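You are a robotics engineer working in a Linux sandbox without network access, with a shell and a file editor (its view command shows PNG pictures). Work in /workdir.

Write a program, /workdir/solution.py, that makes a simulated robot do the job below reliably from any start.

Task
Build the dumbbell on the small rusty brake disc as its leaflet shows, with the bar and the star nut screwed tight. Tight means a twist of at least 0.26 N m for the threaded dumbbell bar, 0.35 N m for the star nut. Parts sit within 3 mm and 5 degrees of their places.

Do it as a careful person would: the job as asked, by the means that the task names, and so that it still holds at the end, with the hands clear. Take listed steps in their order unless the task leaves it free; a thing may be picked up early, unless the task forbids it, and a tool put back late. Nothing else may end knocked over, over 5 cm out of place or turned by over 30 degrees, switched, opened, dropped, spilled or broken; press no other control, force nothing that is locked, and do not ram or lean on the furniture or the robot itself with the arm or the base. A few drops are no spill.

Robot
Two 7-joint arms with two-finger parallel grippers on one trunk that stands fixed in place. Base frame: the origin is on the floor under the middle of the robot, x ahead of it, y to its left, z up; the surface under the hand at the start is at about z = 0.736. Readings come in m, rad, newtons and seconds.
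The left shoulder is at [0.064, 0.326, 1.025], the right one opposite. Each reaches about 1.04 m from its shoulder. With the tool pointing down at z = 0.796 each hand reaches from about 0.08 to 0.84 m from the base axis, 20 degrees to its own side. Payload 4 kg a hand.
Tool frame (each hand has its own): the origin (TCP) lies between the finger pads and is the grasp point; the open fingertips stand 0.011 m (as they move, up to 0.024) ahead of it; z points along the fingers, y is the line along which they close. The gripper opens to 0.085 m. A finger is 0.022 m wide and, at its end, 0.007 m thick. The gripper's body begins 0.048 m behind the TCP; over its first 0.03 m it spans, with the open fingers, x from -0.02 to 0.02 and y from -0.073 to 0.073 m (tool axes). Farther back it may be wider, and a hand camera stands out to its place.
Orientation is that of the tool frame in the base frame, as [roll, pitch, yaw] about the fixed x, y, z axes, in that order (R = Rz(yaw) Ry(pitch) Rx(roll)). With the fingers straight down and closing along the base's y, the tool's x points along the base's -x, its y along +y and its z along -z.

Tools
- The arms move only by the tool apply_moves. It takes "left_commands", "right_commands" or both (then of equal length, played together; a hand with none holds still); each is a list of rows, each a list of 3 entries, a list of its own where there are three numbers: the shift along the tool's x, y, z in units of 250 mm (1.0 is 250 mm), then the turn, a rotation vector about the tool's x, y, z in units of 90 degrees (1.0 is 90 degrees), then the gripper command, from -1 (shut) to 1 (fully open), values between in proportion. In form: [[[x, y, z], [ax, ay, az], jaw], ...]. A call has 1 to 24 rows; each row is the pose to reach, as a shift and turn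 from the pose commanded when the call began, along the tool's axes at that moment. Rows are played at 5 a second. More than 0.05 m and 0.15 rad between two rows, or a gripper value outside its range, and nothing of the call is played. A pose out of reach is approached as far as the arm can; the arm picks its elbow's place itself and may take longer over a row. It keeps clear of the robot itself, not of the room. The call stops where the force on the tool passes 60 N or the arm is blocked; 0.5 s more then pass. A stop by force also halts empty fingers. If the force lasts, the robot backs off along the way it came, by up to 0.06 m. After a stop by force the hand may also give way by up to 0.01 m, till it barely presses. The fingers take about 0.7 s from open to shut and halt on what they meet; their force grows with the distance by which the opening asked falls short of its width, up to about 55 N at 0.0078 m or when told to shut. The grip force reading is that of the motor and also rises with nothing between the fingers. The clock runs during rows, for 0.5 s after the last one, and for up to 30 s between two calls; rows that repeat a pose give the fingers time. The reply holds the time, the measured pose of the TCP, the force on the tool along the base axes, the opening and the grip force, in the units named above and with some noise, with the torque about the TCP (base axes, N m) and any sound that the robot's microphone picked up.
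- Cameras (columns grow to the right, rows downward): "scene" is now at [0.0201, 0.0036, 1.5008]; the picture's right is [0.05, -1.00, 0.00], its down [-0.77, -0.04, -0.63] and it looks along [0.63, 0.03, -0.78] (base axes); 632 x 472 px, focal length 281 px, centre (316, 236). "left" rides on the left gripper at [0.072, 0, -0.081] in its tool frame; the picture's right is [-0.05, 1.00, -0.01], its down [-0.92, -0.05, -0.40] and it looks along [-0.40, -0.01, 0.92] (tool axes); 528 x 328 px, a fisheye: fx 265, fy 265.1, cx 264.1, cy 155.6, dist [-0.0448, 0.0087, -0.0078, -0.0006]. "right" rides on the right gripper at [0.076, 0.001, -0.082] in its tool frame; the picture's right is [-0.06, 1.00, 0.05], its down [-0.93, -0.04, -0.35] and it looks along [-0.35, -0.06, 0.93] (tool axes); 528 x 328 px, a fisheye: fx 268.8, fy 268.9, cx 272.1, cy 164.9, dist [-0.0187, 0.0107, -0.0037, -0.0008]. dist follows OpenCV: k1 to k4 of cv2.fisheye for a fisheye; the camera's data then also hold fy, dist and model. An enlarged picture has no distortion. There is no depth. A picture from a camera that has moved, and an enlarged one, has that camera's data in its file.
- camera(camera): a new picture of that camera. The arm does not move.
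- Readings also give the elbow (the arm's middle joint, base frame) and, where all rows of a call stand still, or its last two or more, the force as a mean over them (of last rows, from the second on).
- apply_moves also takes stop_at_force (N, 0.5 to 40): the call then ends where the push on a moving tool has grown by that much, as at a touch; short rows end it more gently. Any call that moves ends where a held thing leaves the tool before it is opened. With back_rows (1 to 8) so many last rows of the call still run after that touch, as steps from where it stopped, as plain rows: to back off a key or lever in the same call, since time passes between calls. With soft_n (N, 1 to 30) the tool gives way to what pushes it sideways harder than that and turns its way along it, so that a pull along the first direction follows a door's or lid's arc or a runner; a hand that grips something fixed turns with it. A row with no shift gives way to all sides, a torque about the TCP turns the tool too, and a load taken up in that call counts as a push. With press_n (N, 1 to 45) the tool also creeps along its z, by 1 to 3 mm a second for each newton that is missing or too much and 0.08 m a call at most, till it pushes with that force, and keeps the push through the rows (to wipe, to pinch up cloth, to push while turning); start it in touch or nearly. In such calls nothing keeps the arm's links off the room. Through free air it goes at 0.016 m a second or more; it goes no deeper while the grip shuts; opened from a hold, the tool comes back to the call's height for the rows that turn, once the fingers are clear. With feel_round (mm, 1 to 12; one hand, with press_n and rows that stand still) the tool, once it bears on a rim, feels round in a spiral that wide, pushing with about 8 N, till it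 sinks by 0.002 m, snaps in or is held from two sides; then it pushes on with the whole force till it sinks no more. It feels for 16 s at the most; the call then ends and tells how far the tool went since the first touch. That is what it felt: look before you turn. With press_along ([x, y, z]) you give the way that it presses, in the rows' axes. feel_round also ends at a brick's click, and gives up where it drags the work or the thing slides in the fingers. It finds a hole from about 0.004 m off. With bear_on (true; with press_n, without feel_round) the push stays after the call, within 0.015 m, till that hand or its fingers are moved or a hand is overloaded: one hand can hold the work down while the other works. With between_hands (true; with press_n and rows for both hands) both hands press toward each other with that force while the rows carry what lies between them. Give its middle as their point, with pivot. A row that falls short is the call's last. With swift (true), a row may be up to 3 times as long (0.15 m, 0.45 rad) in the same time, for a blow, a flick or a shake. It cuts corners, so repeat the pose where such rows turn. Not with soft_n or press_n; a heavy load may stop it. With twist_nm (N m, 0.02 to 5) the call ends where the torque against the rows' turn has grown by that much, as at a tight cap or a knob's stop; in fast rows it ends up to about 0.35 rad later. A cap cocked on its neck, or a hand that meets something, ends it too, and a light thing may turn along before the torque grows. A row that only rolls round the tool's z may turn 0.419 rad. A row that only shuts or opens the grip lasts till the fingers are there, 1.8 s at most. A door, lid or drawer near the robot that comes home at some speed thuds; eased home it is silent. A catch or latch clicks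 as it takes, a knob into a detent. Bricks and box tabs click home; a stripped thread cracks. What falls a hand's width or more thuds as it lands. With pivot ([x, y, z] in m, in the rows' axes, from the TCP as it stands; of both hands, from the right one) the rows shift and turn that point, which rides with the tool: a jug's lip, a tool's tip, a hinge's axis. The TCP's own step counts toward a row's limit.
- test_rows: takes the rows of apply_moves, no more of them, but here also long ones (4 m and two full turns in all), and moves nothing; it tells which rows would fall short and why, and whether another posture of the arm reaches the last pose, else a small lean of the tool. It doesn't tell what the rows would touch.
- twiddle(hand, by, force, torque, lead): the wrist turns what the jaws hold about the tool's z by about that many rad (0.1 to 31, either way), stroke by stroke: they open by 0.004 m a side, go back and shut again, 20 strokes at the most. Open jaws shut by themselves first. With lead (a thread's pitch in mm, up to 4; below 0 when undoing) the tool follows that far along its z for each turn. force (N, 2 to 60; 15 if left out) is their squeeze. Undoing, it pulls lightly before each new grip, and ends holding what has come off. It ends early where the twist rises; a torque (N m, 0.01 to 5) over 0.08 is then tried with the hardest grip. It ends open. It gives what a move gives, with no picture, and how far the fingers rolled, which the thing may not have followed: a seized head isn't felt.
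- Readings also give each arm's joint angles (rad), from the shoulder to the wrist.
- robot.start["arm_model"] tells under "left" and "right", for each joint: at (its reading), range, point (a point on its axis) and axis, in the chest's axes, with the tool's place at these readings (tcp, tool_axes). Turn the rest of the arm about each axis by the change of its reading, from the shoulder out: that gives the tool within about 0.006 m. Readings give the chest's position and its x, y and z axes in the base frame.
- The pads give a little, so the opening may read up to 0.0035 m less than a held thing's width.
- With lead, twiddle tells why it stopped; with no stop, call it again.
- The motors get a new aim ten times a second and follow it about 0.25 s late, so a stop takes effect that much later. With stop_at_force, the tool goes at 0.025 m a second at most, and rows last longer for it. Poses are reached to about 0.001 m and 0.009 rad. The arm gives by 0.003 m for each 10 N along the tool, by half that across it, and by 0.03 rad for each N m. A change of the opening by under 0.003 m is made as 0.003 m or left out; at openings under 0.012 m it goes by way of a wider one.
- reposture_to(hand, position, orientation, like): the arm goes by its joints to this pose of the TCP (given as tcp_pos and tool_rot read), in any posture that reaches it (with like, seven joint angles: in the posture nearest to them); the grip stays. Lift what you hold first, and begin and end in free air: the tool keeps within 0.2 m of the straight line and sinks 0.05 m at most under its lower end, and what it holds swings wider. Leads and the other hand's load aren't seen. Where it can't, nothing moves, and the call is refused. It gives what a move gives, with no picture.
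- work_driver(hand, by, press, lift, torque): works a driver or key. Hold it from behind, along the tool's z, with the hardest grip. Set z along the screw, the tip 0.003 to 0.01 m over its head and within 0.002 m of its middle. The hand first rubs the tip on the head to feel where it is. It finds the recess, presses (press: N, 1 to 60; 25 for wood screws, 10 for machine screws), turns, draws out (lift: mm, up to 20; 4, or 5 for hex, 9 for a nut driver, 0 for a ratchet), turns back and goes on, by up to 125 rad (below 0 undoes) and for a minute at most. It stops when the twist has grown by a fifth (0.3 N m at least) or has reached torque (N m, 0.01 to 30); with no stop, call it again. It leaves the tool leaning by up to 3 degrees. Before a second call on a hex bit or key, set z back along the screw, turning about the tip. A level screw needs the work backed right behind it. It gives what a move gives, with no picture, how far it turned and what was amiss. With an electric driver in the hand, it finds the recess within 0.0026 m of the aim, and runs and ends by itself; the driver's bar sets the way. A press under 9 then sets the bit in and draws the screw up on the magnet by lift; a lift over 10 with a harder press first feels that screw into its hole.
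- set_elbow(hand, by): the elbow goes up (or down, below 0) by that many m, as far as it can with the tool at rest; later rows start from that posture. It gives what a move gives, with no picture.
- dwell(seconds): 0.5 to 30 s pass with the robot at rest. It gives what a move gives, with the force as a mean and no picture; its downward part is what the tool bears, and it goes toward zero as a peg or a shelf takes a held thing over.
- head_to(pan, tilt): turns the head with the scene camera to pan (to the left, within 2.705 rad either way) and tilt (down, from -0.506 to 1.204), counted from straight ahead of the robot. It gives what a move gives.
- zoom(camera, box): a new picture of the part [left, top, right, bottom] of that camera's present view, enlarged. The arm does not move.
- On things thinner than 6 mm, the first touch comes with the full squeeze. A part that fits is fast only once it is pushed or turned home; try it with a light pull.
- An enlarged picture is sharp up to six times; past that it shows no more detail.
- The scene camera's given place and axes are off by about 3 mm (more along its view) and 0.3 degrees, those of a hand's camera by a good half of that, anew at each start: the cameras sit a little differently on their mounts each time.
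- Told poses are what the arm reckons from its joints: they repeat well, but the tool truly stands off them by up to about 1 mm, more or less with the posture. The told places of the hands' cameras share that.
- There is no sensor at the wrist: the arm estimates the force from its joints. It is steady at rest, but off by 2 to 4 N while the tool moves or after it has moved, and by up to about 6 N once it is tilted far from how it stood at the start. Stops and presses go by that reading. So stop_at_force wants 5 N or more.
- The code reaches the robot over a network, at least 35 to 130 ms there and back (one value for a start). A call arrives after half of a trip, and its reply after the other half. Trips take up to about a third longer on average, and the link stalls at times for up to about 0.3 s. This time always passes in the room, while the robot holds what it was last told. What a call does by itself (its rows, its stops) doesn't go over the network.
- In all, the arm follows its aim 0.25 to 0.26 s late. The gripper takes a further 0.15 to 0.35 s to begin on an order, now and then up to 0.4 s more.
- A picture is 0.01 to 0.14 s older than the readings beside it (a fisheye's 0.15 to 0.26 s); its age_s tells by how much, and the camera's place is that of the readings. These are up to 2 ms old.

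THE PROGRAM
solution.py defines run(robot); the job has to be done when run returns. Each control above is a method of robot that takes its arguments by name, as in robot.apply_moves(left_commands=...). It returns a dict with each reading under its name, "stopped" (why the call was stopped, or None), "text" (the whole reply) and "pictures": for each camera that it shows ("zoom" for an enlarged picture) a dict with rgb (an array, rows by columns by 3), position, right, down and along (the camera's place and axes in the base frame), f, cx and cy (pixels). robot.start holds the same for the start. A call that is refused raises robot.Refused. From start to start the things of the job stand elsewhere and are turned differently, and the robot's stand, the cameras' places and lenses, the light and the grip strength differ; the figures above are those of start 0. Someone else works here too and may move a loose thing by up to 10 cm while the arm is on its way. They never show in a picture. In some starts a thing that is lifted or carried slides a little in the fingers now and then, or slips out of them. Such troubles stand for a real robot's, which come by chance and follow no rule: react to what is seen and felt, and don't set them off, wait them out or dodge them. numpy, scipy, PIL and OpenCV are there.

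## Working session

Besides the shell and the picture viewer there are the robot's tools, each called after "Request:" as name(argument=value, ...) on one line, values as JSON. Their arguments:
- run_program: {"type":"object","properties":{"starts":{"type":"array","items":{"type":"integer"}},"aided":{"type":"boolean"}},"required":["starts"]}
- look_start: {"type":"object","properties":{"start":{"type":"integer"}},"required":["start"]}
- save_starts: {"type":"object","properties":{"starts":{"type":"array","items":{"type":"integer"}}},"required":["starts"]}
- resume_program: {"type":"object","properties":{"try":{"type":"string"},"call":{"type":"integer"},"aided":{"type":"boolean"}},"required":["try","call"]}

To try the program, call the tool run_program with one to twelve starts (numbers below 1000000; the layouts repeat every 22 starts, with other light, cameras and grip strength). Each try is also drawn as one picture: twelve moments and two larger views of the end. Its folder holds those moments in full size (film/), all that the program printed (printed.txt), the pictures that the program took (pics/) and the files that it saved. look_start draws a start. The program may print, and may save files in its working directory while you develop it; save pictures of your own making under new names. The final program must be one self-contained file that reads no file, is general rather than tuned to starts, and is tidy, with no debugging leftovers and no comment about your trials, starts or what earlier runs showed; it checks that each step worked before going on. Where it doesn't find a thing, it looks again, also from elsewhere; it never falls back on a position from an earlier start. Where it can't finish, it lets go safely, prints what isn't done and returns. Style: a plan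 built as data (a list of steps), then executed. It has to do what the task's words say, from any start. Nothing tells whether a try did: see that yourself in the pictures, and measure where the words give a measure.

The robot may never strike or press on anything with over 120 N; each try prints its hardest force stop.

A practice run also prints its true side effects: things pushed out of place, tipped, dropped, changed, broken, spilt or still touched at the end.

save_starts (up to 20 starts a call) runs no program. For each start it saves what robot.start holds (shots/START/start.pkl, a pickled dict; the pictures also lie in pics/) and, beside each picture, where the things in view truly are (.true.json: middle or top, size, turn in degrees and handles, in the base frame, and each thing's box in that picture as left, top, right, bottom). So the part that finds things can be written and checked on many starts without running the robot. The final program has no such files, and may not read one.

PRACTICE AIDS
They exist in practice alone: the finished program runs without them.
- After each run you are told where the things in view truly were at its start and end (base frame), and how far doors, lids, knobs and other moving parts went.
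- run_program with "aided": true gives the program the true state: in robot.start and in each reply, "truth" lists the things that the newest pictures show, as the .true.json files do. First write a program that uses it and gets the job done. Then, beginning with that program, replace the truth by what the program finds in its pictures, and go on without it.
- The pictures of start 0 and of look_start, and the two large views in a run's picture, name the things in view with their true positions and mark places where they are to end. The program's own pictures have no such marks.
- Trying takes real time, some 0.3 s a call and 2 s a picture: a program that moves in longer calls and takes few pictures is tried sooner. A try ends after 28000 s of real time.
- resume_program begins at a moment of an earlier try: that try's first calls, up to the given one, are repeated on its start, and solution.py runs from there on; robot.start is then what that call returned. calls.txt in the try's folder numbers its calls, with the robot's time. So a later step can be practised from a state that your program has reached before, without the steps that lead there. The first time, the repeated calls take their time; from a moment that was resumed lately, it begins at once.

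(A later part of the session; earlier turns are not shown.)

```bash
cd /workdir && cat lg.sh sm.sh mk.sh mkd.sh; cat dev/hook.py; ./sm.sh 022 | cut -c1-200 | head -120
```

```text
#!/bin/bash
# lg.sh run from to [width]
awk -v a=$2 -v b=$3 '$1>=a && $1<=b' /workdir/runs/$1/log.txt | grep -v SPOT | sed "s/ rel [^ ]*//; s/ tilt 0//; s/ lean 0.0//; s/stopped in row/STOP/; s/{'stop_at_force': \([0-9]*\)}/f\1/; s/ ([a-z]* hand)//; s/, / /g; s/  */ /g" | { if [ -z "$Q" ]; then sed 's/ q \[[^]]*\]//'; else cat; fi; } | cut -c1-${4:-130}
#!/bin/bash
# sm.sh runprefix : one-line summaries
for r in /workdir/runs/$1*; do echo "== ${r##*/} nut:$(grep 'FIT sight hand star' $r/log.txt | tail -1 | sed 's/.*tilt/tilt/') $(grep TIGHTEN $r/log.txt | grep -v 'twist 0.00' | awk '{printf "T%s ", $9}') g$(grep TIGHTEN $r/log.txt | tail -1 | awk '{print $NF}')"
grep "ANY\|SETUP\|NUDGE\|PRINT f\|PRINT s" $r/log.txt | sed -E "s/ANY ([0-9]+s) ([a-z ]+) [0-9]+ \[[^]]*\] tilt ([0-9]+) \[([0-9.]+)[^]]*\] \('err', \[([^]]*)\], ([0-9]+)\)/A \2 \3\/\6 m\4 e(\5)/; s/SETUP [0-9.]+s ([a-z ]+) \[.*heading [-0-9.]+ ([-0-9.]+) ([a-z]).*/S \2\3/; s/PRINT (.*): the .* hand did not get there \(stopped.*left the tool.*/SLIP \1/; s/PRINT //; s/, / /g; s/: dropped on purpose/!/; s/fit //; s/\.[0-9]([ )])/\1/g" | cut -c1-90 | tr '\n' '|'; echo; done
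#!/bin/bash
cd /workdir; cat src/*.py dev/hook.py > solution.py && python -c "import ast;ast.parse(open('solution.py').read())"
#!/bin/bash
cd /workdir; ./mk.sh; (echo "SEED=$1; CHANCE=$2"; cat dev/drop.py) >> solution.py


# ---- development hooks
import pickle, traceback, time
_LOG=open('log.txt','w'); _FITS=[]; _ST={'n':0,'truth':[],'t':0}; _VIEWS=[]
_NAME={'rim':'rusty','hub':'rusty','rusty disc':'rusty','grey disc':'grey','bar':'threaded','bar tip':'threaded','grip':'dumbbell grip','sprocket':'timing','guard':'hand g','washer':'thick brass','star nut':'star','block':'bar block'}
def _log(*a): print(_ST['n'],*a,file=_LOG,flush=True)
def _mm(v): return np.round(np.array(v)*1e3,1).tolist()
def _err(p):
    c=[(np.r_[t['centre'][:2],t['foot_top_z'][0]],t) for t in _ST['truth'] if t['name'].startswith(_NAME.get(p.kind,'?'))]
    if not c: return ''
    f,t=min(c,key=lambda x:np.linalg.norm(x[0]-p.foot)); return f"err {_mm(p.foot-f)} tilt {t['tilt']} yaw {t['yaw']}"
def _rel():
    y={t['name'][:4]:t['yaw'] for t in _ST['truth']}
    return 'rel %s/%s/%s'%(y.get('rust'),(y.get('thre',0)-y.get('rust',0))%360,(y.get('star',0)-y.get('thre',0))%360)
class _Spy:
    def __init__(s,r): s.r=r; s.start=r.start; s.Refused=r.Refused
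    def __getattr__(s,n):
        def f(**k):
            _ST['n']+=1
            if _ST['n']>1400: raise SystemExit('too many calls')
            o=getattr(s.r,n)(**k)
            if o.get('truth'):
                for t in o['truth']:
                    old=[u for u in _ST['truth'] if u['name']==t['name']]; c=np.array(t['centre'])
                    near=min(np.linalg.norm(c-o[h+'_tcp_pos']) for h in SIDE) if 'left_tcp_pos' in o else 1
                    if len(old)==sum(u['name']==t['name'] for u in o['truth']) and near>0.06 and min(np.linalg.norm(c-u['centre']) for u in old)>0.008:
                        _log('JUMP',t['name'],[u['centre'] for u in old],'->',t['centre'],'tilt',t['tilt'],'hand %.2f'%near)
                _ST['truth']=o['truth']
            if n=='apply_moves':
                h='left' if 'left_commands' in k else 'right'
                ex=[l for l in o['text'].split('\n') if not l.startswith(('time_s','left','right','chest','head','stopped'))]
                _log('  mv',h[0],o['time_s'],len(k[h+'_commands']),{a:b for a,b in k.items() if 'comm' not in a and 'along' not in a} or '',o[h+'_tcp_pos'],o[h+'_tool_rot'][2],'F',o[h+'_ft_force'],'Mz',o[h+'_moment'][2],'w',o[h+'_gripper_width'],o[h+'_finger_force'],_rel(),'q',np.round(o[h+'_joint angles'],1).tolist(),(o['stopped'] or '')[:90],ex or '')
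            return o
        return f
_fit=fit
def fit(view,part,reach,depth=0.0,lean=None):
    r=_fit(view,part,reach,depth,lean)
    who=traceback.extract_stack(limit=2)[0].name
    if view.hand or who in('from_head','survey','check_unmoved'):
        _log('FIT',who,'hand' if view.hand else 'head',r.kind,'m %.2f'%r.match,'moved',_mm(r.foot-part.foot),'lean %.1f'%np.degrees(np.arccos(min(1,r.turn[2,2]))),_err(r))
        if view.hand: _FITS.append(dict(n=_ST['n'],who=who,pic=view.picture,eye=view.eye,hand=view.hand,part=vars(part).copy(),res=vars(r).copy(),args=(reach,depth,lean),truth=_ST['truth']))
    return r
def _wrap(cls,name,after):
    old=getattr(cls,name)
    def new(*a,**k):
        t=time.process_time(); r=old(*a,**k); after(r,time.process_time()-t,*a); return r
    setattr(cls,name,new)
def _spot(r,t,b,bench,likely):
    view=bench.view
    _log('SPOT %.1fs'%t,[(p.kind,_mm(p.foot[:2]),round(float(p.match),2),_err(p)[4:].split(' tilt')[0]) for p in b.loose]); _VIEWS.append(dict(n=_ST['n'],pic=view.picture,eye=view.eye,hand=view.hand,base=vars(b.base).copy(),stack=list(b.stack),loose=[vars(p).copy() for p in b.loose],truth=_ST['truth']))
_wrap(Builder,'spot',_spot)
_wrap(Builder,'gauge',lambda r,t,b,*s:_log('BASE',_mm(b.base.foot),'unit %.4f'%(b.base.unit*1e3),b.base.match,_err(b.base),'head',_mm(b.head_error),'cams',[_mm(h.camera_error) for h in b.hands.values()]))
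for _n,_tag in (('job','JOB'),('setting_up','SETUP')):
    _wrap(Planner,_n,lambda j,t,*a,tag=_tag:_log(tag+' %.1fs'%t,*([j.part.kind,j.hand,_mm(j.part.foot),'heading %.2f'%j.heading,j.tilt,j.posture,'to',_mm(j.carry[-1][0][:2])] if j else ['none'])))
_wrap(Planner,'nudging',lambda r,t,*a:_log('NUDGE %.1fs'%t,r[0],r[1],_mm(r[2][3][0]),_mm(r[2][4][0])))
_ANY=[]
def _any(r,t,views,part,middles,z0):
    p=r[0]; c=[u for u in _ST['truth'] if u['name'].startswith(_NAME[p.kind])]; u=min(c,key=lambda u:np.linalg.norm(u['centre']-p.middle)) if c else None
    _log('ANY %.0fs'%t,p.kind,len(middles),_mm(p.middle),'tilt %.0f'%np.degrees(np.arccos(p.turn[2,2])),[round(float(q.match),2) for q in r[::3]],u and ('err',_mm(p.middle-u['centre']),u['tilt']))
    _ANY.append(dict(n=_ST['n'],views=[dict(pic=v.picture,eye=v.eye,hand=v.hand) for v in views],part=vars(part).copy(),middles=middles,res=vars(p).copy(),truth=_ST['truth']))
_faw=fit_any_way
def fit_any_way(*a):
    t=time.process_time(); r=_faw(*a); _any(r,time.process_time()-t,*a); return r
_wrap(Builder,'lower',lambda r,t,b,h,p,g,axis,height:_log('LOWERED',p.kind,_mm(b.carried(p,g,h.pose).foot-axis-UP*height*p.unit)))
_print=print
def print(*a,**k):
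    _print(*a,**k)
    if 'file' not in k: _log('PRINT',*a)
_wrap(Builder,'wind',lambda r,t,b,h,p,*a:_log('WOUND',p.kind,_rel()))
_tg=Builder.tighten
def _tighten(h,ax,idle,tq,most):
    r=_tg(h,ax,idle,tq,most); _log('TIGHTEN',most,'idle %.2f'%idle,'angle %.2f'%r[0],'twist %.2f'%(r[1] or 0),_rel(),'grip',h.reading('finger_force')); return r
Builder.tighten=staticmethod(_tighten)
_run=run
def run(robot):
    try: _run(_Spy(robot))
    finally: pickle.dump(dict(fits=_FITS,views=_VIEWS,any=_ANY),open('data.pkl','wb'))
== 022_start2 nut:tilt 0 yaw 65.0 T0.60 T0.63  g46.8
65 bar!|77 A bar 97/95 m0.33 e(-2 0 4)|84 A bar 102/95 m0.19 e(14 183 33)|91 A bar 87/95 m0.12 e(-99 167 19)|91 NUDGE 0.2s left upright [740 222 802.3] [731 173 802.3]|112 A bar 94/95 m0.38 e(-1 -0 -0
== 022_start22 nut:tilt 0 yaw 138.0 T0.68 T0.59  g81.3
66 bar!|77 A bar 0/0 m0.53 e(-0 -0 -0)|84 A bar 95/0 m0 e(99 27 -112)|91 A bar 101/0 m0.25 e(100 -16 -101)|195 sprocket!|207 A sprocket 4/0 m0 e(0 0 0)|266 guard!|279 A guard 9/8 m0.63 e(0 0 0)|279 S 
== 022_start26 nut:tilt 0 yaw -168.0 T0.51 T0.58  g48.1
141 sprocket!|153 A sprocket 40/41 m0.41 e(-0 1 -3)|153 S -0.3u|181 A sprocket 3/0 m0.56 e(0 1 -0)|190 A sprocket 85/0 m0 e(87 95 46)|252 guard!|264 A guard 1/0 m0 e(-0 0 -1)|436 washer!|448 A washer 
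== 022_start31 nut:tilt 0 yaw -180.0 T0.37 T0.73 T0.20 T0.52  g41.2
184 sprocket!|196 A sprocket 3/0 m0.48 e(-1 0 -1)|206 A sprocket 89/0 m0.26 e(105 50 -19)|206 S 0.6u|234 A sprocket 2/0 m0.51 e(-1 1 -1)|243 A sprocket 84/0 m0 e(95 67 17)|252 A sprocket 34/0 m0.19 e(
== 022_start45 nut:tilt 0 yaw 9.0 T0.62 T0.62  g89.7
150 sprocket!|162 A sprocket 3/180 m0.47 e(-1 -2 2)|250 grip!|262 A grip 0/0 m0.72 e(-0 -1 -0)|405 washer!|416 A washer 3/0 m0.51 e(72 -65 -274)|471 star nut!|
== 022_start47 nut:tilt 0 yaw -96.0 T0.70 T0.65  g54.9
29 find rusty disc: the steadying hand missed the rusty disc's rim|239 grip!|251 A grip 85/90 m0.59 e(1 1 1)|262 A grip 85/90 m0.29 e(83 -56 -0)|262 S -0.85u|297 A grip 0/180 m0.74 e(1 -0 0)|306 A gri
== 022_start50 nut:tilt 0 yaw -121.0 T0.59 T0.14 T0.61  g58.3
144 sprocket!|157 A sprocket 1/0 m0.49 e(1 0 -2)|157 S 0u|187 A sprocket 1/0 m0 e(-0 1 -2)|275 grip!|278 grip: it found no way there; nothing moved|290 A grip 90/90 m0.76 e(0 1 -0)|290 S 0.98u|322 A g
== 022_start52 nut:tilt 0 yaw 108.0 T0.54 T0.52  g90.0
67 bar!|78 A bar 95/95 m0.32 e(1 1 3)|86 A bar 91/95 m0.21 e(104 -116 4)|214 sprocket!|226 A sprocket 6/0 m0 e(-0 2 -2)|226 S 0u|254 A sprocket 3/0 m0.46 e(1 1 -1)|264 A sprocket 88/0 m0.22 e(98 173 5
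== 022_start55 nut:tilt 0 yaw 37.0 T0.60 T0.65  g90.1
174 SLIP guard|186 A guard 3/0 m0.52 e(-1 -1 -2)|244 grip!|256 A grip 88/90 m0.73 e(-0 1 -3)|264 A grip 58/90 m0.16 e(-265 -32 13)|264 S -0.85u|298 A grip 0/180 m0.74 e(-1 -1 -2)|306 A grip 28/180 m0.
== 022_start7 nut: T0.54  g69.7
66 bar!|78 A bar 0/0 m0.45 e(1 -0 -6)|203 sprocket: the right hand did not get there (it fell short)|216 A sprocket 82/0 m0 e(91 -26 26)|224 A sprocket 73/0 m0.21 e(-62 -54 26)|224 S -1.55u|244 sprock
```

```bash
cd /workdir && ./lg.sh 022_start45 400 500 150 | grep -v "  mv\| mv " ; echo; ./lg.sh 022_start7 196 218 170
```

```text
405 FIT survey head grey disc m 0.50 moved [0.5 1.5 0.0] err [3.4 -1.9 -0.8] yaw -107.0
405 PRINT fit washer: dropped on purpose
407 FIT survey head grey disc m 0.51 moved [-0.0 -0.0 0.0] err [3.4 -2.0 -0.8] yaw -107.0
416 ANY 4s washer 605 [636.4 -110.5 747.7] tilt 3 [0.51 0.51 0.51] ('err' [72.4 -65.5 -274.3] 0)
416 JOB 0.5s washer right [636.4 -110.5 741.0] heading -0.45 0 upright to [579.4 17.0]
418 FIT from_head head grey disc m 0.51 moved [-0.1 0.3 0.0] err [3.3 -1.6 -0.8] yaw -107.0
421 FIT sight hand grey disc m 0.53 moved [-3.7 0.8 0.0] err [-0.3 -1.2 -0.8] yaw -107.0
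425 FIT sight hand washer m 0.62 moved [-0.2 0.4 -0.0] err [72.2 -65.1 -277.0] yaw -40.0
433 FIT check_unmoved head grey disc m 0.51 moved [-0.0 -0.1 0.0] err [3.3 -2.7 -0.8] yaw -107.0
433 FIT check_unmoved head grey disc m 0.51 moved [-0.0 -0.1 0.0] err [3.3 -2.7 -0.8] yaw -107.0
434 FIT in_hand hand washer m 0.53 moved [0.3 -1.0 -0.4] lean 0.2 err [-0.8 -1.7 -1.3] tilt 180 yaw -110.0
434 FIT in_hand hand washer m 0.54 moved [0.1 0.0 0.1] lean 0.1 err [-0.7 -1.7 -1.3] tilt 180 yaw -110.0
437 LOWERED washer [0.0 1.5 -0.5]
439 FIT sight hand washer m 0.63 moved [1.1 0.6 -0.1] err [-0.2 -1.5 -0.5] tilt 180 yaw -110.0
444 FIT survey head grey disc m 0.40 moved [-1.1 -1.2 0.0] err [2.3 -3.2 -0.8] yaw -107.0
444 JOB 0.2s star nut left [756.5 277.2 741.0] heading -0.02 0 upright to [578.3 15.8]
446 FIT from_head head grey disc m 0.37 moved [0.9 1.5 0.0] err [3.2 -1.7 -0.8] yaw -107.0
449 FIT sight hand washer m 0.71 moved [-2.2 3.5 0.0] err [-0.9 -0.7 -0.4] tilt 180 yaw -110.0
453 FIT sight hand star nut m 0.59 moved [-3.8 -2.6 0.0] err [-0.3 -0.3 -1.0] yaw -91.0
461 PRINT DROP star nut [-5.5 54.3 277.6]
462 JUMP star nut [[0.573 0.07 1.029]] -> [0.507 0.312 0.752] hand 0.38
471 FIT survey head grey disc m 0.41 moved [0.4 0.4 0.0] err [2.7 -3.8 -0.8] yaw -107.0
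471 PRINT fit star nut: dropped on purpose
473 FIT survey head grey disc m 0.41 moved [0.2 -0.0 0.0] err [2.8 -3.8 -0.8] yaw -107.0
473 JOB 0.2s star nut left [506.8 317.1 741.0] heading -0.26 0 upright to [578.8 16.2]
474 FIT from_head head grey disc m 0.37 moved [1.0 3.1 0.0] err [3.9 -0.7 -0.8] yaw -107.0
477 FIT sight hand washer m 0.69 moved [-2.9 3.4 0.0] err [-0.1 -0.4 -0.4] tilt 180 yaw -109.0
481 FIT sight hand star nut m 0.70 moved [-1.0 -2.3 0.0] err [-1.2 -0.2 -1.0] yaw -44.0
490 FIT check_unmoved head grey disc m 0.36 moved [-0.9 -0.5 0.0] err [3.0 -1.2 -0.8] yaw -107.0
490 FIT check_unmoved head grey disc m 0.36 moved [-0.6 -1.7 0.0] err [3.3 -2.4 -0.8] yaw -107.0
491 FIT in_hand hand star nut m 0.63 moved [0.0 -0.4 -9.5] lean 0.3 err [0.4 -0.1 -0.5] yaw -53.0
491 FIT in_hand hand star nut m 0.67 moved [-0.2 0.1 -0.3] lean 0.1 err [0.2 -0.0 -0.8] yaw -53.0
494 LOWERED star nut [0.1 0.4 12.0]
496 FIT sight hand star nut m 0.75 moved [-0.4 0.3 1.8] err [-0.4 -0.1 -1.0] yaw -53.0

196 mv r 416.7 3 [0.5329 -0.1159 0.8474] 1.409 F [6.0 6.1 48.7] Mz -0.17 w 0.0585 67.9 
197 JUMP dumbbell grip [[0.486 -0.138 0.797]] -> [0.472 -0.152 0.797] hand 0.23
197 mv r 418.9 8 [0.5061 -0.142 1.0267] 1.457 F [-1.3 0.7 -3.8] Mz 0.03 w 0.0585 68.0 
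198 JUMP dumbbell grip [[0.472 -0.152 0.797]] -> [0.41 -0.101 0.763] tilt 90 hand 0.28
198 JUMP timing sprocket [[0.438 -0.025 0.759] [0.508 -0.136 1.016]] -> [0.383 -0.436 0.778] tilt 99 hand 0.40
198 JUMP thick brass washer [[0.486 -0.343 0.752]] -> [0.525 -0.394 0.752] hand 0.37
198 mv r 420.3 2 [0.5054 -0.142 1.0261] 1.457 F [-1.2 1.3 -0.7] Mz 0.03 w 0.077 0.1 ['heard: thud']
199 JUMP dumbbell grip [[0.41 -0.101 0.763]] -> [0.413 -0.087 0.762] tilt 90 hand 0.36
199 JUMP timing sprocket [[0.438 -0.025 0.759] [0.383 -0.436 0.778]] -> [-0.475 -0.497 0.037] tilt 90 hand 1.54
199 mv r 422.5 8 [0.592 -0.0972 1.0792] 1.665 F [-0.2 0.5 -1.4] Mz 0.19 w 0.077 0.1 ['heard: thud thud']
200 JUMP timing sprocket [[0.438 -0.025 0.759] [-0.475 -0.497 0.037]] -> [-0.876 -0.288 0.019] hand 1.80
200 mv r 425.6 8 [0.5463 -0.3104 1.1299] 1.026 F [-1.7 0.0 -1.5] Mz -0.23 w 0.077 0.0 
201 mv r 427.2 5 [0.5299 -0.3897 1.1494] 0.81 F [-2.0 -0.7 -2.5] Mz 0.03 w 0.077 0.0 
203 FIT survey head rim m 0.58 moved [1.4 3.3 0.0] err [0.6 0.4 0.5] yaw -86.0
203 PRINT fit sprocket: the right hand did not get there (it fell short)
205 FIT survey head rim m 0.59 moved [0.2 0.2 0.0] err [0.8 0.6 0.5] yaw -86.0
207 mv r 442.8 2 [0.4202 -0.3898 1.1497] 0.0 F [-2.2 0.1 0.7] Mz 0.1 w 0.0847 0.0 
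208 mv r 444.1 4 [0.4617 -0.2424 1.1297] 0.003 F [-0.7 -0.9 -1.2] Mz -0.03 w 0.0847 0.1 
209 mv r 446.4 4 [0.4835 -0.1715 1.12] -0.007 F [0.6 0.2 -1.5] Mz 0.02 w 0.0847 0.1 
210 mv r 447.5 3 [0.4824 -0.1701 1.12] 0.006 F [-1.9 -0.4 -1.5] Mz -0.03 w 0.0847 0.0 
212 mv r 449.1 4 [0.4837 -0.0231 1.12] -0.002 F [-0.8 0.6 -2.2] Mz -0.04 w 0.0847 0.0 
213 mv r 450.5 4 [0.4821 0.0501 1.1197] 0.0 F [-1.7 -1.5 -0.6] Mz 0.06 w 0.0847 0.1 
215 mv r 453.5 8 [0.4421 -0.2426 1.1404] 0.002 F [0.0 0.7 -0.1] Mz 0.04 w 0.0847 0.0 
216 mv r 455.3 6 [0.42 -0.3894 1.1497] -0.005 F [-0.9 0.7 -0.5] Mz 0.15 w 0.0847 0.1 
216 ANY 10s sprocket 2255 [529.7 -51.3 785.6] tilt 82 [0.3 0.28 0.23] ('err' [91.7 -26.3 26.6] 0)
217 mv r 467.8 4 [0.3796 -0.254 1.1298] 0.002 F [-1.2 -0.3 -1.6] Mz 0.01 w 0.0847 0.0 
218 mv r 469.2 4 [0.3596 -0.1839 1.1195] 0.002 F [-2.5 1.0 -1.6] Mz 0.17 w 0.0847 0.0 
```

```bash
cd /workdir && cat src/c_plan.py
```

```text
# ---------------------------------------------------------------- planning

# Resting postures: x of the TCP, inward heading, tilt, and joint angles (right arm) to be near.
POSTURES = {
    "upright": (0.42, 0.0, 0.0, [-0.5, 0.15, -0.45, 1.4, 0.05, 1.6, 0.0]),
    "slanted": (0.53, 0.8, SLANT, [-0.75, 0.17, -0.15, 1.8, 2.05, -1.2, -1.35]),
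}


class Arm:
    """Kinematics of one arm, to foresee how its joints follow a way of the tool."""

    def __init__(self, start, hand):
        model = start["arm_model"][hand]
        chest, origin = np.array(start["chest axes"]), np.array(start["chest position"])
        self.at, self.range = np.array(model["at"]), np.array(model["range"])
        self.points = np.array(model["point"]) @ chest + origin
        self.axes = np.array(model["axis"]) @ chest
        self.axes /= np.linalg.norm(self.axes, axis=1, keepdims=True)
        self.tcp = np.array(model["tcp"]) @ chest + origin
        self.tool = (np.array(model["tool_axes"]) @ chest).T
        self.rests = {}
        for name, (x, heading, tilt, near) in POSTURES.items():
            pose = np.array([x, 0.39 * SIDE[hand], 1.15]), tool(-SIDE[hand] * heading, tilt)
            self.rests[name] = pose, self.solve(pose, np.append(near[:6], -SIDE[hand] * near[6]))

    def forward(self, joints):
        """The tool's place and axes, and each joint's point and axis."""
        turn, shift, points, axes = np.eye(3), np.zeros(3), [], []
        for point, axis, own in zip(self.points, self.axes, rotation(self.axes * (joints - self.at)[:, None])):
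            points.append(turn @ point + shift)
            axes.append(turn @ axis)
            shift = shift + turn @ (point - own @ point)
            turn = turn @ own
        return turn @ self.tcp + shift, turn @ self.tool, np.array(points), np.array(axes)

    def solve(self, pose, joints):
        for _ in range(25):
            place, turn, points, axes = self.forward(joints)
            miss = np.r_[pose[0] - place, 0.3 * rotation_vector(pose[1] @ turn.T)]
            if np.linalg.norm(miss) < 5e-4:
                return joints
            jacobian = np.r_[np.cross(axes, place - points).T, 0.3 * axes.T]
            change = jacobian.T @ np.linalg.solve(jacobian @ jacobian.T + 1e-4 * np.eye(6), miss)
            joints = joints + change * min(1, 0.3 / np.abs(change).max())
        return None

    def follow(self, joints, poses):
        """The joints at each pose, or None if they come near a limit or have to whip round."""
        track = []
        for pose in poses:
            new = self.solve(pose, joints)
            if new is None or np.abs(new - joints).max() > 0.45:
                return None
            spare = np.minimum(new - self.range[:, 0], self.range[:, 1] - new)
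            if (spare < [0.3, 0.2, 0.3, 0.06, 0.25, 0.1, 0.25]).any() or new[3] < 0.22:
                return None
            joints = new
            track.append(new)
        return track

    def links(self, joints):
        """Points along the middle of the arm, from the upper arm to the gripper's body."""
        place, turn, points, _ = self.forward(joints)
        corners = [(points[1] + points[3]) / 2, points[3], points[5], place - 0.2 * turn[:, 2]]
        return np.vstack([np.linspace(a, b, 6) for a, b in zip(corners, corners[1:])])


def trace(poses):
    """Closely spaced poses along a way through the given ones."""
    return poses[:1] + [p for a, b in zip(poses, poses[1:]) for p in between(a, b, 0.03, 0.12)]


def onward(way, place):
    """The rest of a way, from its pose that lies most nearly over a place."""
    way = trace(way)
    return way[np.argmin([np.linalg.norm((p - place) * (1, 1, 0.2)) for p, _ in way]):]


def raised(pose, by):
    return pose[0] + by * UP, pose[1]


def raised_to(pose, height):
    return raised(pose, max(height - pose[0][2], 0))


def gap_to(parts, points):
    """The least distance from the points to the parts, each taken as solid down to the bench."""
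    gap = 1.0
    for part in parts:
        out = np.linalg.norm(points[:, :2] - part.foot[:2], axis=1) / part.unit
        for inner, outer, _, top in part.shape.tubes:
            beside = np.maximum(out - outer, inner - out) * part.unit
            gap = min(gap, np.maximum(beside, points[:, 2] - part.at(top)[2]).min())
    return gap


def grasp_pose(part, heading, tilt):
    """Where the tool holds a part; heading and tilt count as if the part stood upright.
    A leaning tool takes it near the pads' lowest corner."""
    radius, height = part.shape.held_by
    lean, axes = leaning(part.turn[:, 2]), tool(heading, tilt)
    corner = np.array([-0.011 * np.sign(tilt), 0, fingertip(2 * radius * part.unit)])
    beyond = np.interp(abs(tilt), [0, 0.4, SLANT, 1.2], [0, -0.004, 0.002, 0.012]) + (part.kind == "grip") * 0.004
    ahead = np.sign(tilt) * rotation(heading * UP)[:, 0]
    return part.at(height) + lean @ (beyond * ahead - axes @ corner), lean @ axes


@dataclass
class Job:
    """How one hand brings one part to its place."""
    hand: str
    posture: str
    part: Part
    heading: float
    tilt: float
    opening: float
    grasp: tuple
    enter: list = None     # from rest to where the hand sights the target
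    fetch: list = None     # from there to just over the part
    carry: list = None     # from there to just over the target
    leave: list = None     # from there back to rest

    def bodies(self):
        """Points over the empty hand and over the hand with its load, in the tool frame."""
        body = hand_points(self.opening)[::3]
        return body, np.vstack([body, (self.part.place(self.part.shape.rims) - self.grasp[0]) @ self.grasp[1]])


class Planner:
    """Chooses grasps and ways that the arms can follow and that touch nothing."""

    def __init__(self, arms, built, loose, clutter, failed):
        self.arms, self.built, self.loose, self.failed = arms, built, loose, failed
        self.base = built[0]
        self.high = self.base.at(280)[2] + 0.06
        self.clutter = {}
        for cells in (1, 3, 6, 15):
            disc = cv2.getStructuringElement(cv2.MORPH_ELLIPSE, (2 * cells + 1,) * 2)
            self.clutter[cells * Bench.CELL] = cv2.dilate(clutter, disc)

    def clutter_gap(self, points):
        i = np.clip(np.searchsorted(Bench.XS, points[:, 0]), 0, len(Bench.XS) - 1)
        j = np.clip(np.searchsorted(Bench.YS, points[:, 1]), 0, len(Bench.YS) - 1)
        free = [margin for margin, heights in self.clutter.items()
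                if ((heights[i, j] == 0) | (points[:, 2] > self.base.foot[2] + heights[i, j] + 0.01)).all()]
        return max(free, default=0.0)

    def gap(self, poses, body, parts):
        points = np.vstack([place + body @ axes.T for place, axes in poses])
        if (points[:, 2] < self.base.foot[2] + np.tile(body[:, 2] < -0.04, len(poses)) * 0.008).any():
            return 0.0
        return min(gap_to(parts, points), self.clutter_gap(points))

    def besides(self, part):
        return self.built + [p for p in self.loose if not (part and p.near([part], 1e-6))]

    def track(self, hand, joints, poses):
        """The joints along a way, if the arm follows it clear of the things and the other arm."""
        track = self.arms[hand].follow(joints, trace(poses))
        if track is None:
            return None
        links = np.vstack([self.arms[hand].links(q) for q in track[::2]])
        inward = -SIDE[hand] * links[:, 1]
        if (gap_to(self.built + self.loose, links) < 0.06 or self.clutter_gap(links - 0.05 * UP) < 0.05
                or inward.max() > 0.2 or (inward[links[:, 0] < 0.22] > -0.14).any()
                or links[:, 2].min() < self.base.foot[2] + 0.1):
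            return None
        return track

    def room(self, part):
        """The bench's cells, and how much room a part would have round it at each."""
        cells = lattice(Bench.XS, Bench.YS)
        room = distance_transform_edt((self.clutter[Bench.CELL] == 0) & (cells[..., 0] > 0.3)) * Bench.CELL
        for other in self.besides(part):
            room = np.minimum(room, np.linalg.norm(cells - other.foot[:2], axis=-1) - other.shape.radius * other.unit)
        return cells, np.maximum(room - part.shape.radius * part.unit, 0)

    def gates(self, part):
        """Spots toward the dumbbell at which to raise a part that is carried low so far.
        The best are those where it could fall without hitting anything."""
        cells, room = self.room(part)
        gates = cells[::10, ::10].reshape(-1, 2)
        risk = 0.25 * np.exp(-room[::10, ::10].ravel() / 0.045)
        for end, scatter in ((part.foot[:2], 0.015), (self.base.foot[:2], 0.075)):
            along = map_coordinates(room, ((np.linspace(gates, end, 12) - cells[0, 0]) / Bench.CELL).T, order=1)
            risk += (np.exp(-along / scatter).mean(1) + 0.15) * np.linalg.norm(gates - end, axis=1)
        return gates[np.argsort(risk)[[0, 1, 3, 7, 15, 30]]]

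    def ways(self, part, low, far, body):
        """Clear ways from a pose over a part to one over the dumbbell, the lowest first."""
        least = max(low[0][2], far[0][2])
        levels = [z for z in (least, least + 0.05, least + 0.11) if z < self.high] + [max(least, self.high)]
        gates = [low[0][:2]] if part.kind == "bar" else [*self.gates(part), low[0][:2]]
        for lift, gate in product((0.0, 0.08, 1.0), gates):
            for level in levels:
                start = raised(low, min(lift, level - low[0][2]))
                rise = [(np.append(gate, z), low[1]) for z in (start[0][2], level)]
                way = [low, start, *rise, raised_to(far, level), far]
                if self.gap(trace(way[1:-1]), body, self.besides(part)) > 0.014:
                    yield way
                    break

    def holds(self, part, tilts):
        """Each clear way to have the fingers round a part, with what speaks against it."""
        first, count = heading_of(part.turn[:, 2]), 36
        if part.kind == "star nut":
            first, count = heading_of(part.turn[:, 1] @ leaning(part.turn[:, 2])), 6
        alongs = (0.0, 0.032) if part.fallen and part.kind == "grip" else (0.0,)
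        for (rank, tilt), play, along in product(enumerate(tilts), (0.018, 0.009), alongs):
            opening = min(2 * part.shape.held_by[0] * part.unit + play, 0.085)
            body = hand_points(opening)
            for heading in wrap(first + np.arange(count) * 2 * np.pi / count):
                place, axes = grasp_pose(part, heading, tilt)
                for lift in (0.0, 0.003, 0.006) if part.fallen else (0.0,):
                    grasp = place + along * part.turn[:, 2] + lift * UP, axes
                    gap = self.gap([grasp], body, self.besides(part))
                    if gap > 0.0025:
                        awkward = 5 * abs(grasp[1][2, 1]) + 4 * grasp[1][2, 2] if part.fallen else 1.5 * rank
                        cost = awkward + 0.8 * (play < 0.01) + 150 * lift - 130 * min(gap, 0.02)
                        yield cost, (part, heading, tilt, opening, grasp)
                        break

    def grasps(self, parts, tilts):
        """Each clear grasp of these parts that an arm reaches, the most promising first."""
        rated = []
        for (cost, hold), hand, posture in product([h for p in parts for h in self.holds(p, tilts)], SIDE, POSTURES):
            job, slanted = Job(hand, posture, *hold), posture == "slanted"
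            if job.part.fallen or slanted == (job.tilt > 0.7):
                out = job.part.foot - self.arms[hand].points[1]
                twist = wrap(heading_of(np.cross(UP, job.grasp[1][:, 1])) - heading_of(out) + SIDE[hand] * 0.6 * slanted)
                tried = sum(old.hand == hand and abs(wrap(old.heading - job.heading)) < 0.45
                            and np.linalg.norm(old.part.foot - job.part.foot) < 0.01 for old in self.failed)
                rated.append((cost + 0.7 * abs(twist) + 3 * np.hypot(*out[:2]) + 2 * tried, job))
        for _, job in sorted(rated, key=lambda r: r[0]):
            rest, joints = self.arms[job.hand].rests[job.posture]
            track = self.arms[job.hand].follow(joints, trace([rest, raised(job.grasp, 0.1), job.grasp]))
            if track and self.track(job.hand, track[-1], [job.grasp]):
                yield job

    def seats(self, job, height):
        """Clear poses in which the hand can leave the part at its place."""
        there = replace(job.part, foot=self.base.at(height), turn=np.eye(3))
        others = [p for p in self.loose if p is not job.part]
        out = heading_of(self.base.foot - self.arms[job.hand].points[1])
        if job.tilt > 0.7:
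            headings = self.slants(job.hand)
        else:
            headings = out + np.array([0, 0.5, -0.5]) + 0.5 * wrap(job.heading - out)
        poses = [grasp_pose(there, heading, job.tilt) for heading in headings]
        gaps = [min(self.gap([pose], hand_points(job.opening), others), 0.016) for pose in poses]
        order = np.argsort(np.negative(gaps), kind="stable")
        return [poses[i] for i in (order if job.part.fallen else order[:3]) if gaps[i] > 0.005]

    def complete(self, job, seat, height):
        """The job with all its ways, or None if the arm cannot do it so."""
        part, grasp, bar = job.part, job.grasp, job.part.kind == "bar"
        rest, joints = self.arms[job.hand].rests[job.posture]
        hover = raised(grasp, max(0.05, (part.at(part.shape.height) - part.at(part.shape.held_by[1]))[2] + 0.02))
        over = raised(seat, ((HUB_TOP if bar else BAR_TOP) - height) * part.unit + 0.03)
        body, loaded = job.bodies()
        back = np.cross(over[1][:, 1], UP) * (0.09 if bar else 0.06 * np.cos(job.tilt) ** 2)
        sight = over[0] + back, over[1]
        enter, leave = [rest, raised_to(sight, self.high), sight], [raised_to(over, self.high), rest]
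        if (self.gap(trace(enter), body, self.besides(None)) < 0.012
                or not self.track(job.hand, joints, enter + [over, seat] + leave[:1])):
            return None
        for carry in islice(self.ways(part, raised(grasp, 0.04) if bar else hover, over, loaded), 9):
            fetch = [enter[1], raised_to(hover, self.high), hover] if bar else carry[-2::-1]
            if self.track(job.hand, joints, enter + fetch + [grasp] + carry + [seat] + leave):
                return replace(job, enter=enter[1:], fetch=fetch, carry=carry, leave=leave)
        return None

    def job(self, parts, height):
        """How to bring one of these parts to its height on the dumbbell, or None."""
        for job in islice(self.grasps(parts, parts[0].shape.tilts), 60):
            for seat in self.seats(job, height):
                whole = self.complete(job, seat, height)
                if whole:
                    return whole
        return None

    def free_spots(self, part):
        """Spots on the bench, well apart, that are near a part and have room for it."""
        cells, room = self.room(part)
        cost = np.linalg.norm(cells - part.foot[:2], axis=-1) - 5 * np.minimum(room, 0.07)
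        cost[(cells[..., 0] < 0.37) | (cells[..., 0] > 0.66) | (np.abs(cells[..., 1]) > 0.3) | (room < 0.02)] = np.inf
        for _ in range(3):
            spot = cells.reshape(-1, 2)[cost.argmin()]
            if cost.min() < np.inf:
                yield np.append(spot, self.base.foot[2])
            cost[np.linalg.norm(cells - spot, axis=-1) < 0.13] = np.inf

    def putting_down(self, job, seat):
        """The job with its ways to a seat on the bench, or None if the arm cannot do it so."""
        (rest, joints), (body, loaded) = self.arms[job.hand].rests[job.posture], job.bodies()
        grasp, others, leave = job.grasp, self.besides(job.part), [raised_to(seat, self.high), rest]
        if self.gap(trace([raised(seat, 0.002)] + leave), body, others) < 0.005:
            return None
        for level in grasp[0][2] + np.array([0.07, 0.14, 0.33]):
            carry = [raised_to(grasp, level), raised_to(seat, level), raised(seat, 0.02)]
            if self.gap(trace(carry), loaded, others) > 0.005:
                fetch = leave[:1] + carry[1::-1]
                if (self.gap(trace([carry[0], grasp]), body, others) > 0.0025
                        and self.track(job.hand, joints, [rest] + fetch + [grasp] + carry + [seat] + leave)):
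                    return replace(job, fetch=fetch, carry=carry, leave=leave)
                break
        return None

    def setting_up(self, part):
        """How to bring a fallen or hemmed-in part to a free spot of the bench: upright, or leaning
        so that it tips upright, or else lying, to be taken anew. None if there is no way."""
        shape, ways_up = part.shape, [p for p in (part, part.flipped) if p.turn[2, 2] > -0.5]
        spots, turns = list(self.free_spots(part)), sorted(np.arange(-3, 5) * np.pi / 4, key=abs)
        good, poor = ((0, 0.5, -0.5, 0.9, -0.9, 1.31, -1.31), (np.pi,)) if shape.height < 30 else ((0,), (1.57, -1.57))
        for leans in (good, poor):
            for job in islice(self.grasps(ways_up, ANY_TILT), 60):
                axis, (place, axes) = (part if part.kind == "star nut" else job.part).turn[:, 2], job.grasp
                level = rotation((heading_of(axes[:, 1]) - np.pi / 2) * UP)
                upright = np.array([np.cross(axes[:, 1], axis), axes[:, 1], axis])
                for lean, spot, turn in product(leans, spots, turns):
                    spin = rotation(turn * UP) @ level @ rotation((0, lean, 0)) @ upright
                    stand = np.abs([shape.radius * np.sin(lean), shape.height / 2 * np.cos(lean)]).sum()
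                    seat = spot + stand * part.unit * UP + spin @ (place - part.middle), spin @ axes
                    whole = seat[1][2, 2] < -0.3 and self.putting_down(job, seat)
                    if whole:
                        return whole
        return None

    def nudging(self, part):
        """A hand, its posture and a way for its shut fingers that moves a part toward more room.
        One that lies on its side is pushed on its end or, if it is the grip, rolled by its top."""
        axis, others, body = part.turn[:, 2], self.besides(part), hand_points(0.0)
        radius, half = part.shape.radius * part.unit, part.shape.height / 2 * part.unit
        rated = []
        for push in ring(1, 0, 18):
            if abs(axis[2]) > 0.5:
                spot = part.middle - (radius + 0.018) * push - 0.008 * UP
            elif abs(push @ axis) > 0.75:
                spot = part.middle - (half + 0.018) * axis * np.sign(push @ axis) - 0.008 * UP
            elif abs(push @ axis) < 0.2 and part.kind == "grip":
                spot = part.middle + radius * (0.75 * UP - 0.6 * push)
            else:
                continue
            spot[2] = max(spot[2], self.base.foot[2] + 0.003)
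            ahead = [part.place(part.shape.rims) + distance * push for distance in (0.01, 0.025, 0.04)]
            rated.append((sum(min(gap_to(others, rims), self.clutter_gap(rims)) for rims in ahead), spot, push))
        roomy = sorted(rated, key=lambda r: -r[0])[:len(rated) * 2 // 3]
        nearer_first = sorted(SIDE, key=lambda hand: -SIDE[hand] * part.foot[1])
        for (_, spot, push), hand, tilt in product(roomy, nearer_first, (0, 0.5, SLANT)):
            posture = "slanted" if tilt == SLANT else "upright"
            rest, joints = self.arms[hand].rests[posture]
            for heading in heading_of(spot - self.arms[hand].points[1]) + np.array([0, 0.6, -0.6, 1.2, -1.2]):
                axes = tool(heading, tilt)
                start = spot - axes @ (SHUT_CORNER * (tilt > 0, 0, 1)), axes
                end = start[0] + 0.05 * push, axes
                way = [rest, raised_to(start, self.high), raised(start, 0.06), start, end, raised_to(end, self.high)]
                if self.gap(trace(way), body, others) > 0.003 and self.track(hand, joints, way + [rest]):
                    return hand, posture, way
        raise Trouble(f"no hand can take the {part.kind} without touching something else")

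    def slants(self, hand):
        """Headings in which this hand can lean toward the dumbbell, the easiest first."""
        out = heading_of(self.base.foot - self.arms[hand].points[1])
        return out - SIDE[hand] * np.array([0.65, 0.45, 0.85, 1.05, 0.25, 1.25, 1.45, 0.05])

    def steadying(self, busy=None):
        """A hand, and a way for its shut fingers from rest to just over the rusty disc's rim."""
        body = hand_points(0.0)
        farther_first = sorted(SIDE.keys() - {busy}, key=lambda hand: SIDE[hand] * self.base.foot[1])
        for hand, need, aside in product(farther_first, (0.016, 0.005), (0.0, 0.5, -0.5, 0.9, -0.9)):
            rest, joints = self.arms[hand].rests["slanted"]
            for heading in self.slants(hand):
                axes = tool(heading, SLANT)
                spot = self.base.at(30) - 72 * self.base.unit * rotation((heading + aside) * UP)[:, 0]
                touch = spot - axes @ SHUT_CORNER, axes
                off = touch[0] + (spot - self.base.at(30)) + 0.05 * UP, axes
                way = [rest, raised_to(off, self.high), off, raised(touch, 0.022)]
                if self.gap(trace([off, touch]), body, self.loose) > need and self.track(hand, joints, way):
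                    return hand, way
        raise Trouble("no hand can reach the rusty disc's rim")

    def wrenching(self, flange):
        """A hand, and a way for it from rest down along the bar to its flange, with room to turn there."""
        body = hand_points(0.08)
        for need, hand in product((0.02, 0.006), SIDE):
            rest, joints = self.arms[hand].rests["slanted"]
            for heading in self.slants(hand):
                start, end = (grasp_pose(flange, heading + s * SWING / 2, SLANT) for s in (1, -1))
                way = [rest, raised_to(start, self.high), raised(start, 0.03), start]
                if self.gap(trace([start, end]), body, self.loose) > need and self.track(hand, joints, way + [end]):
                    return hand, way
        raise Trouble("no hand can reach the bar's flange")
```

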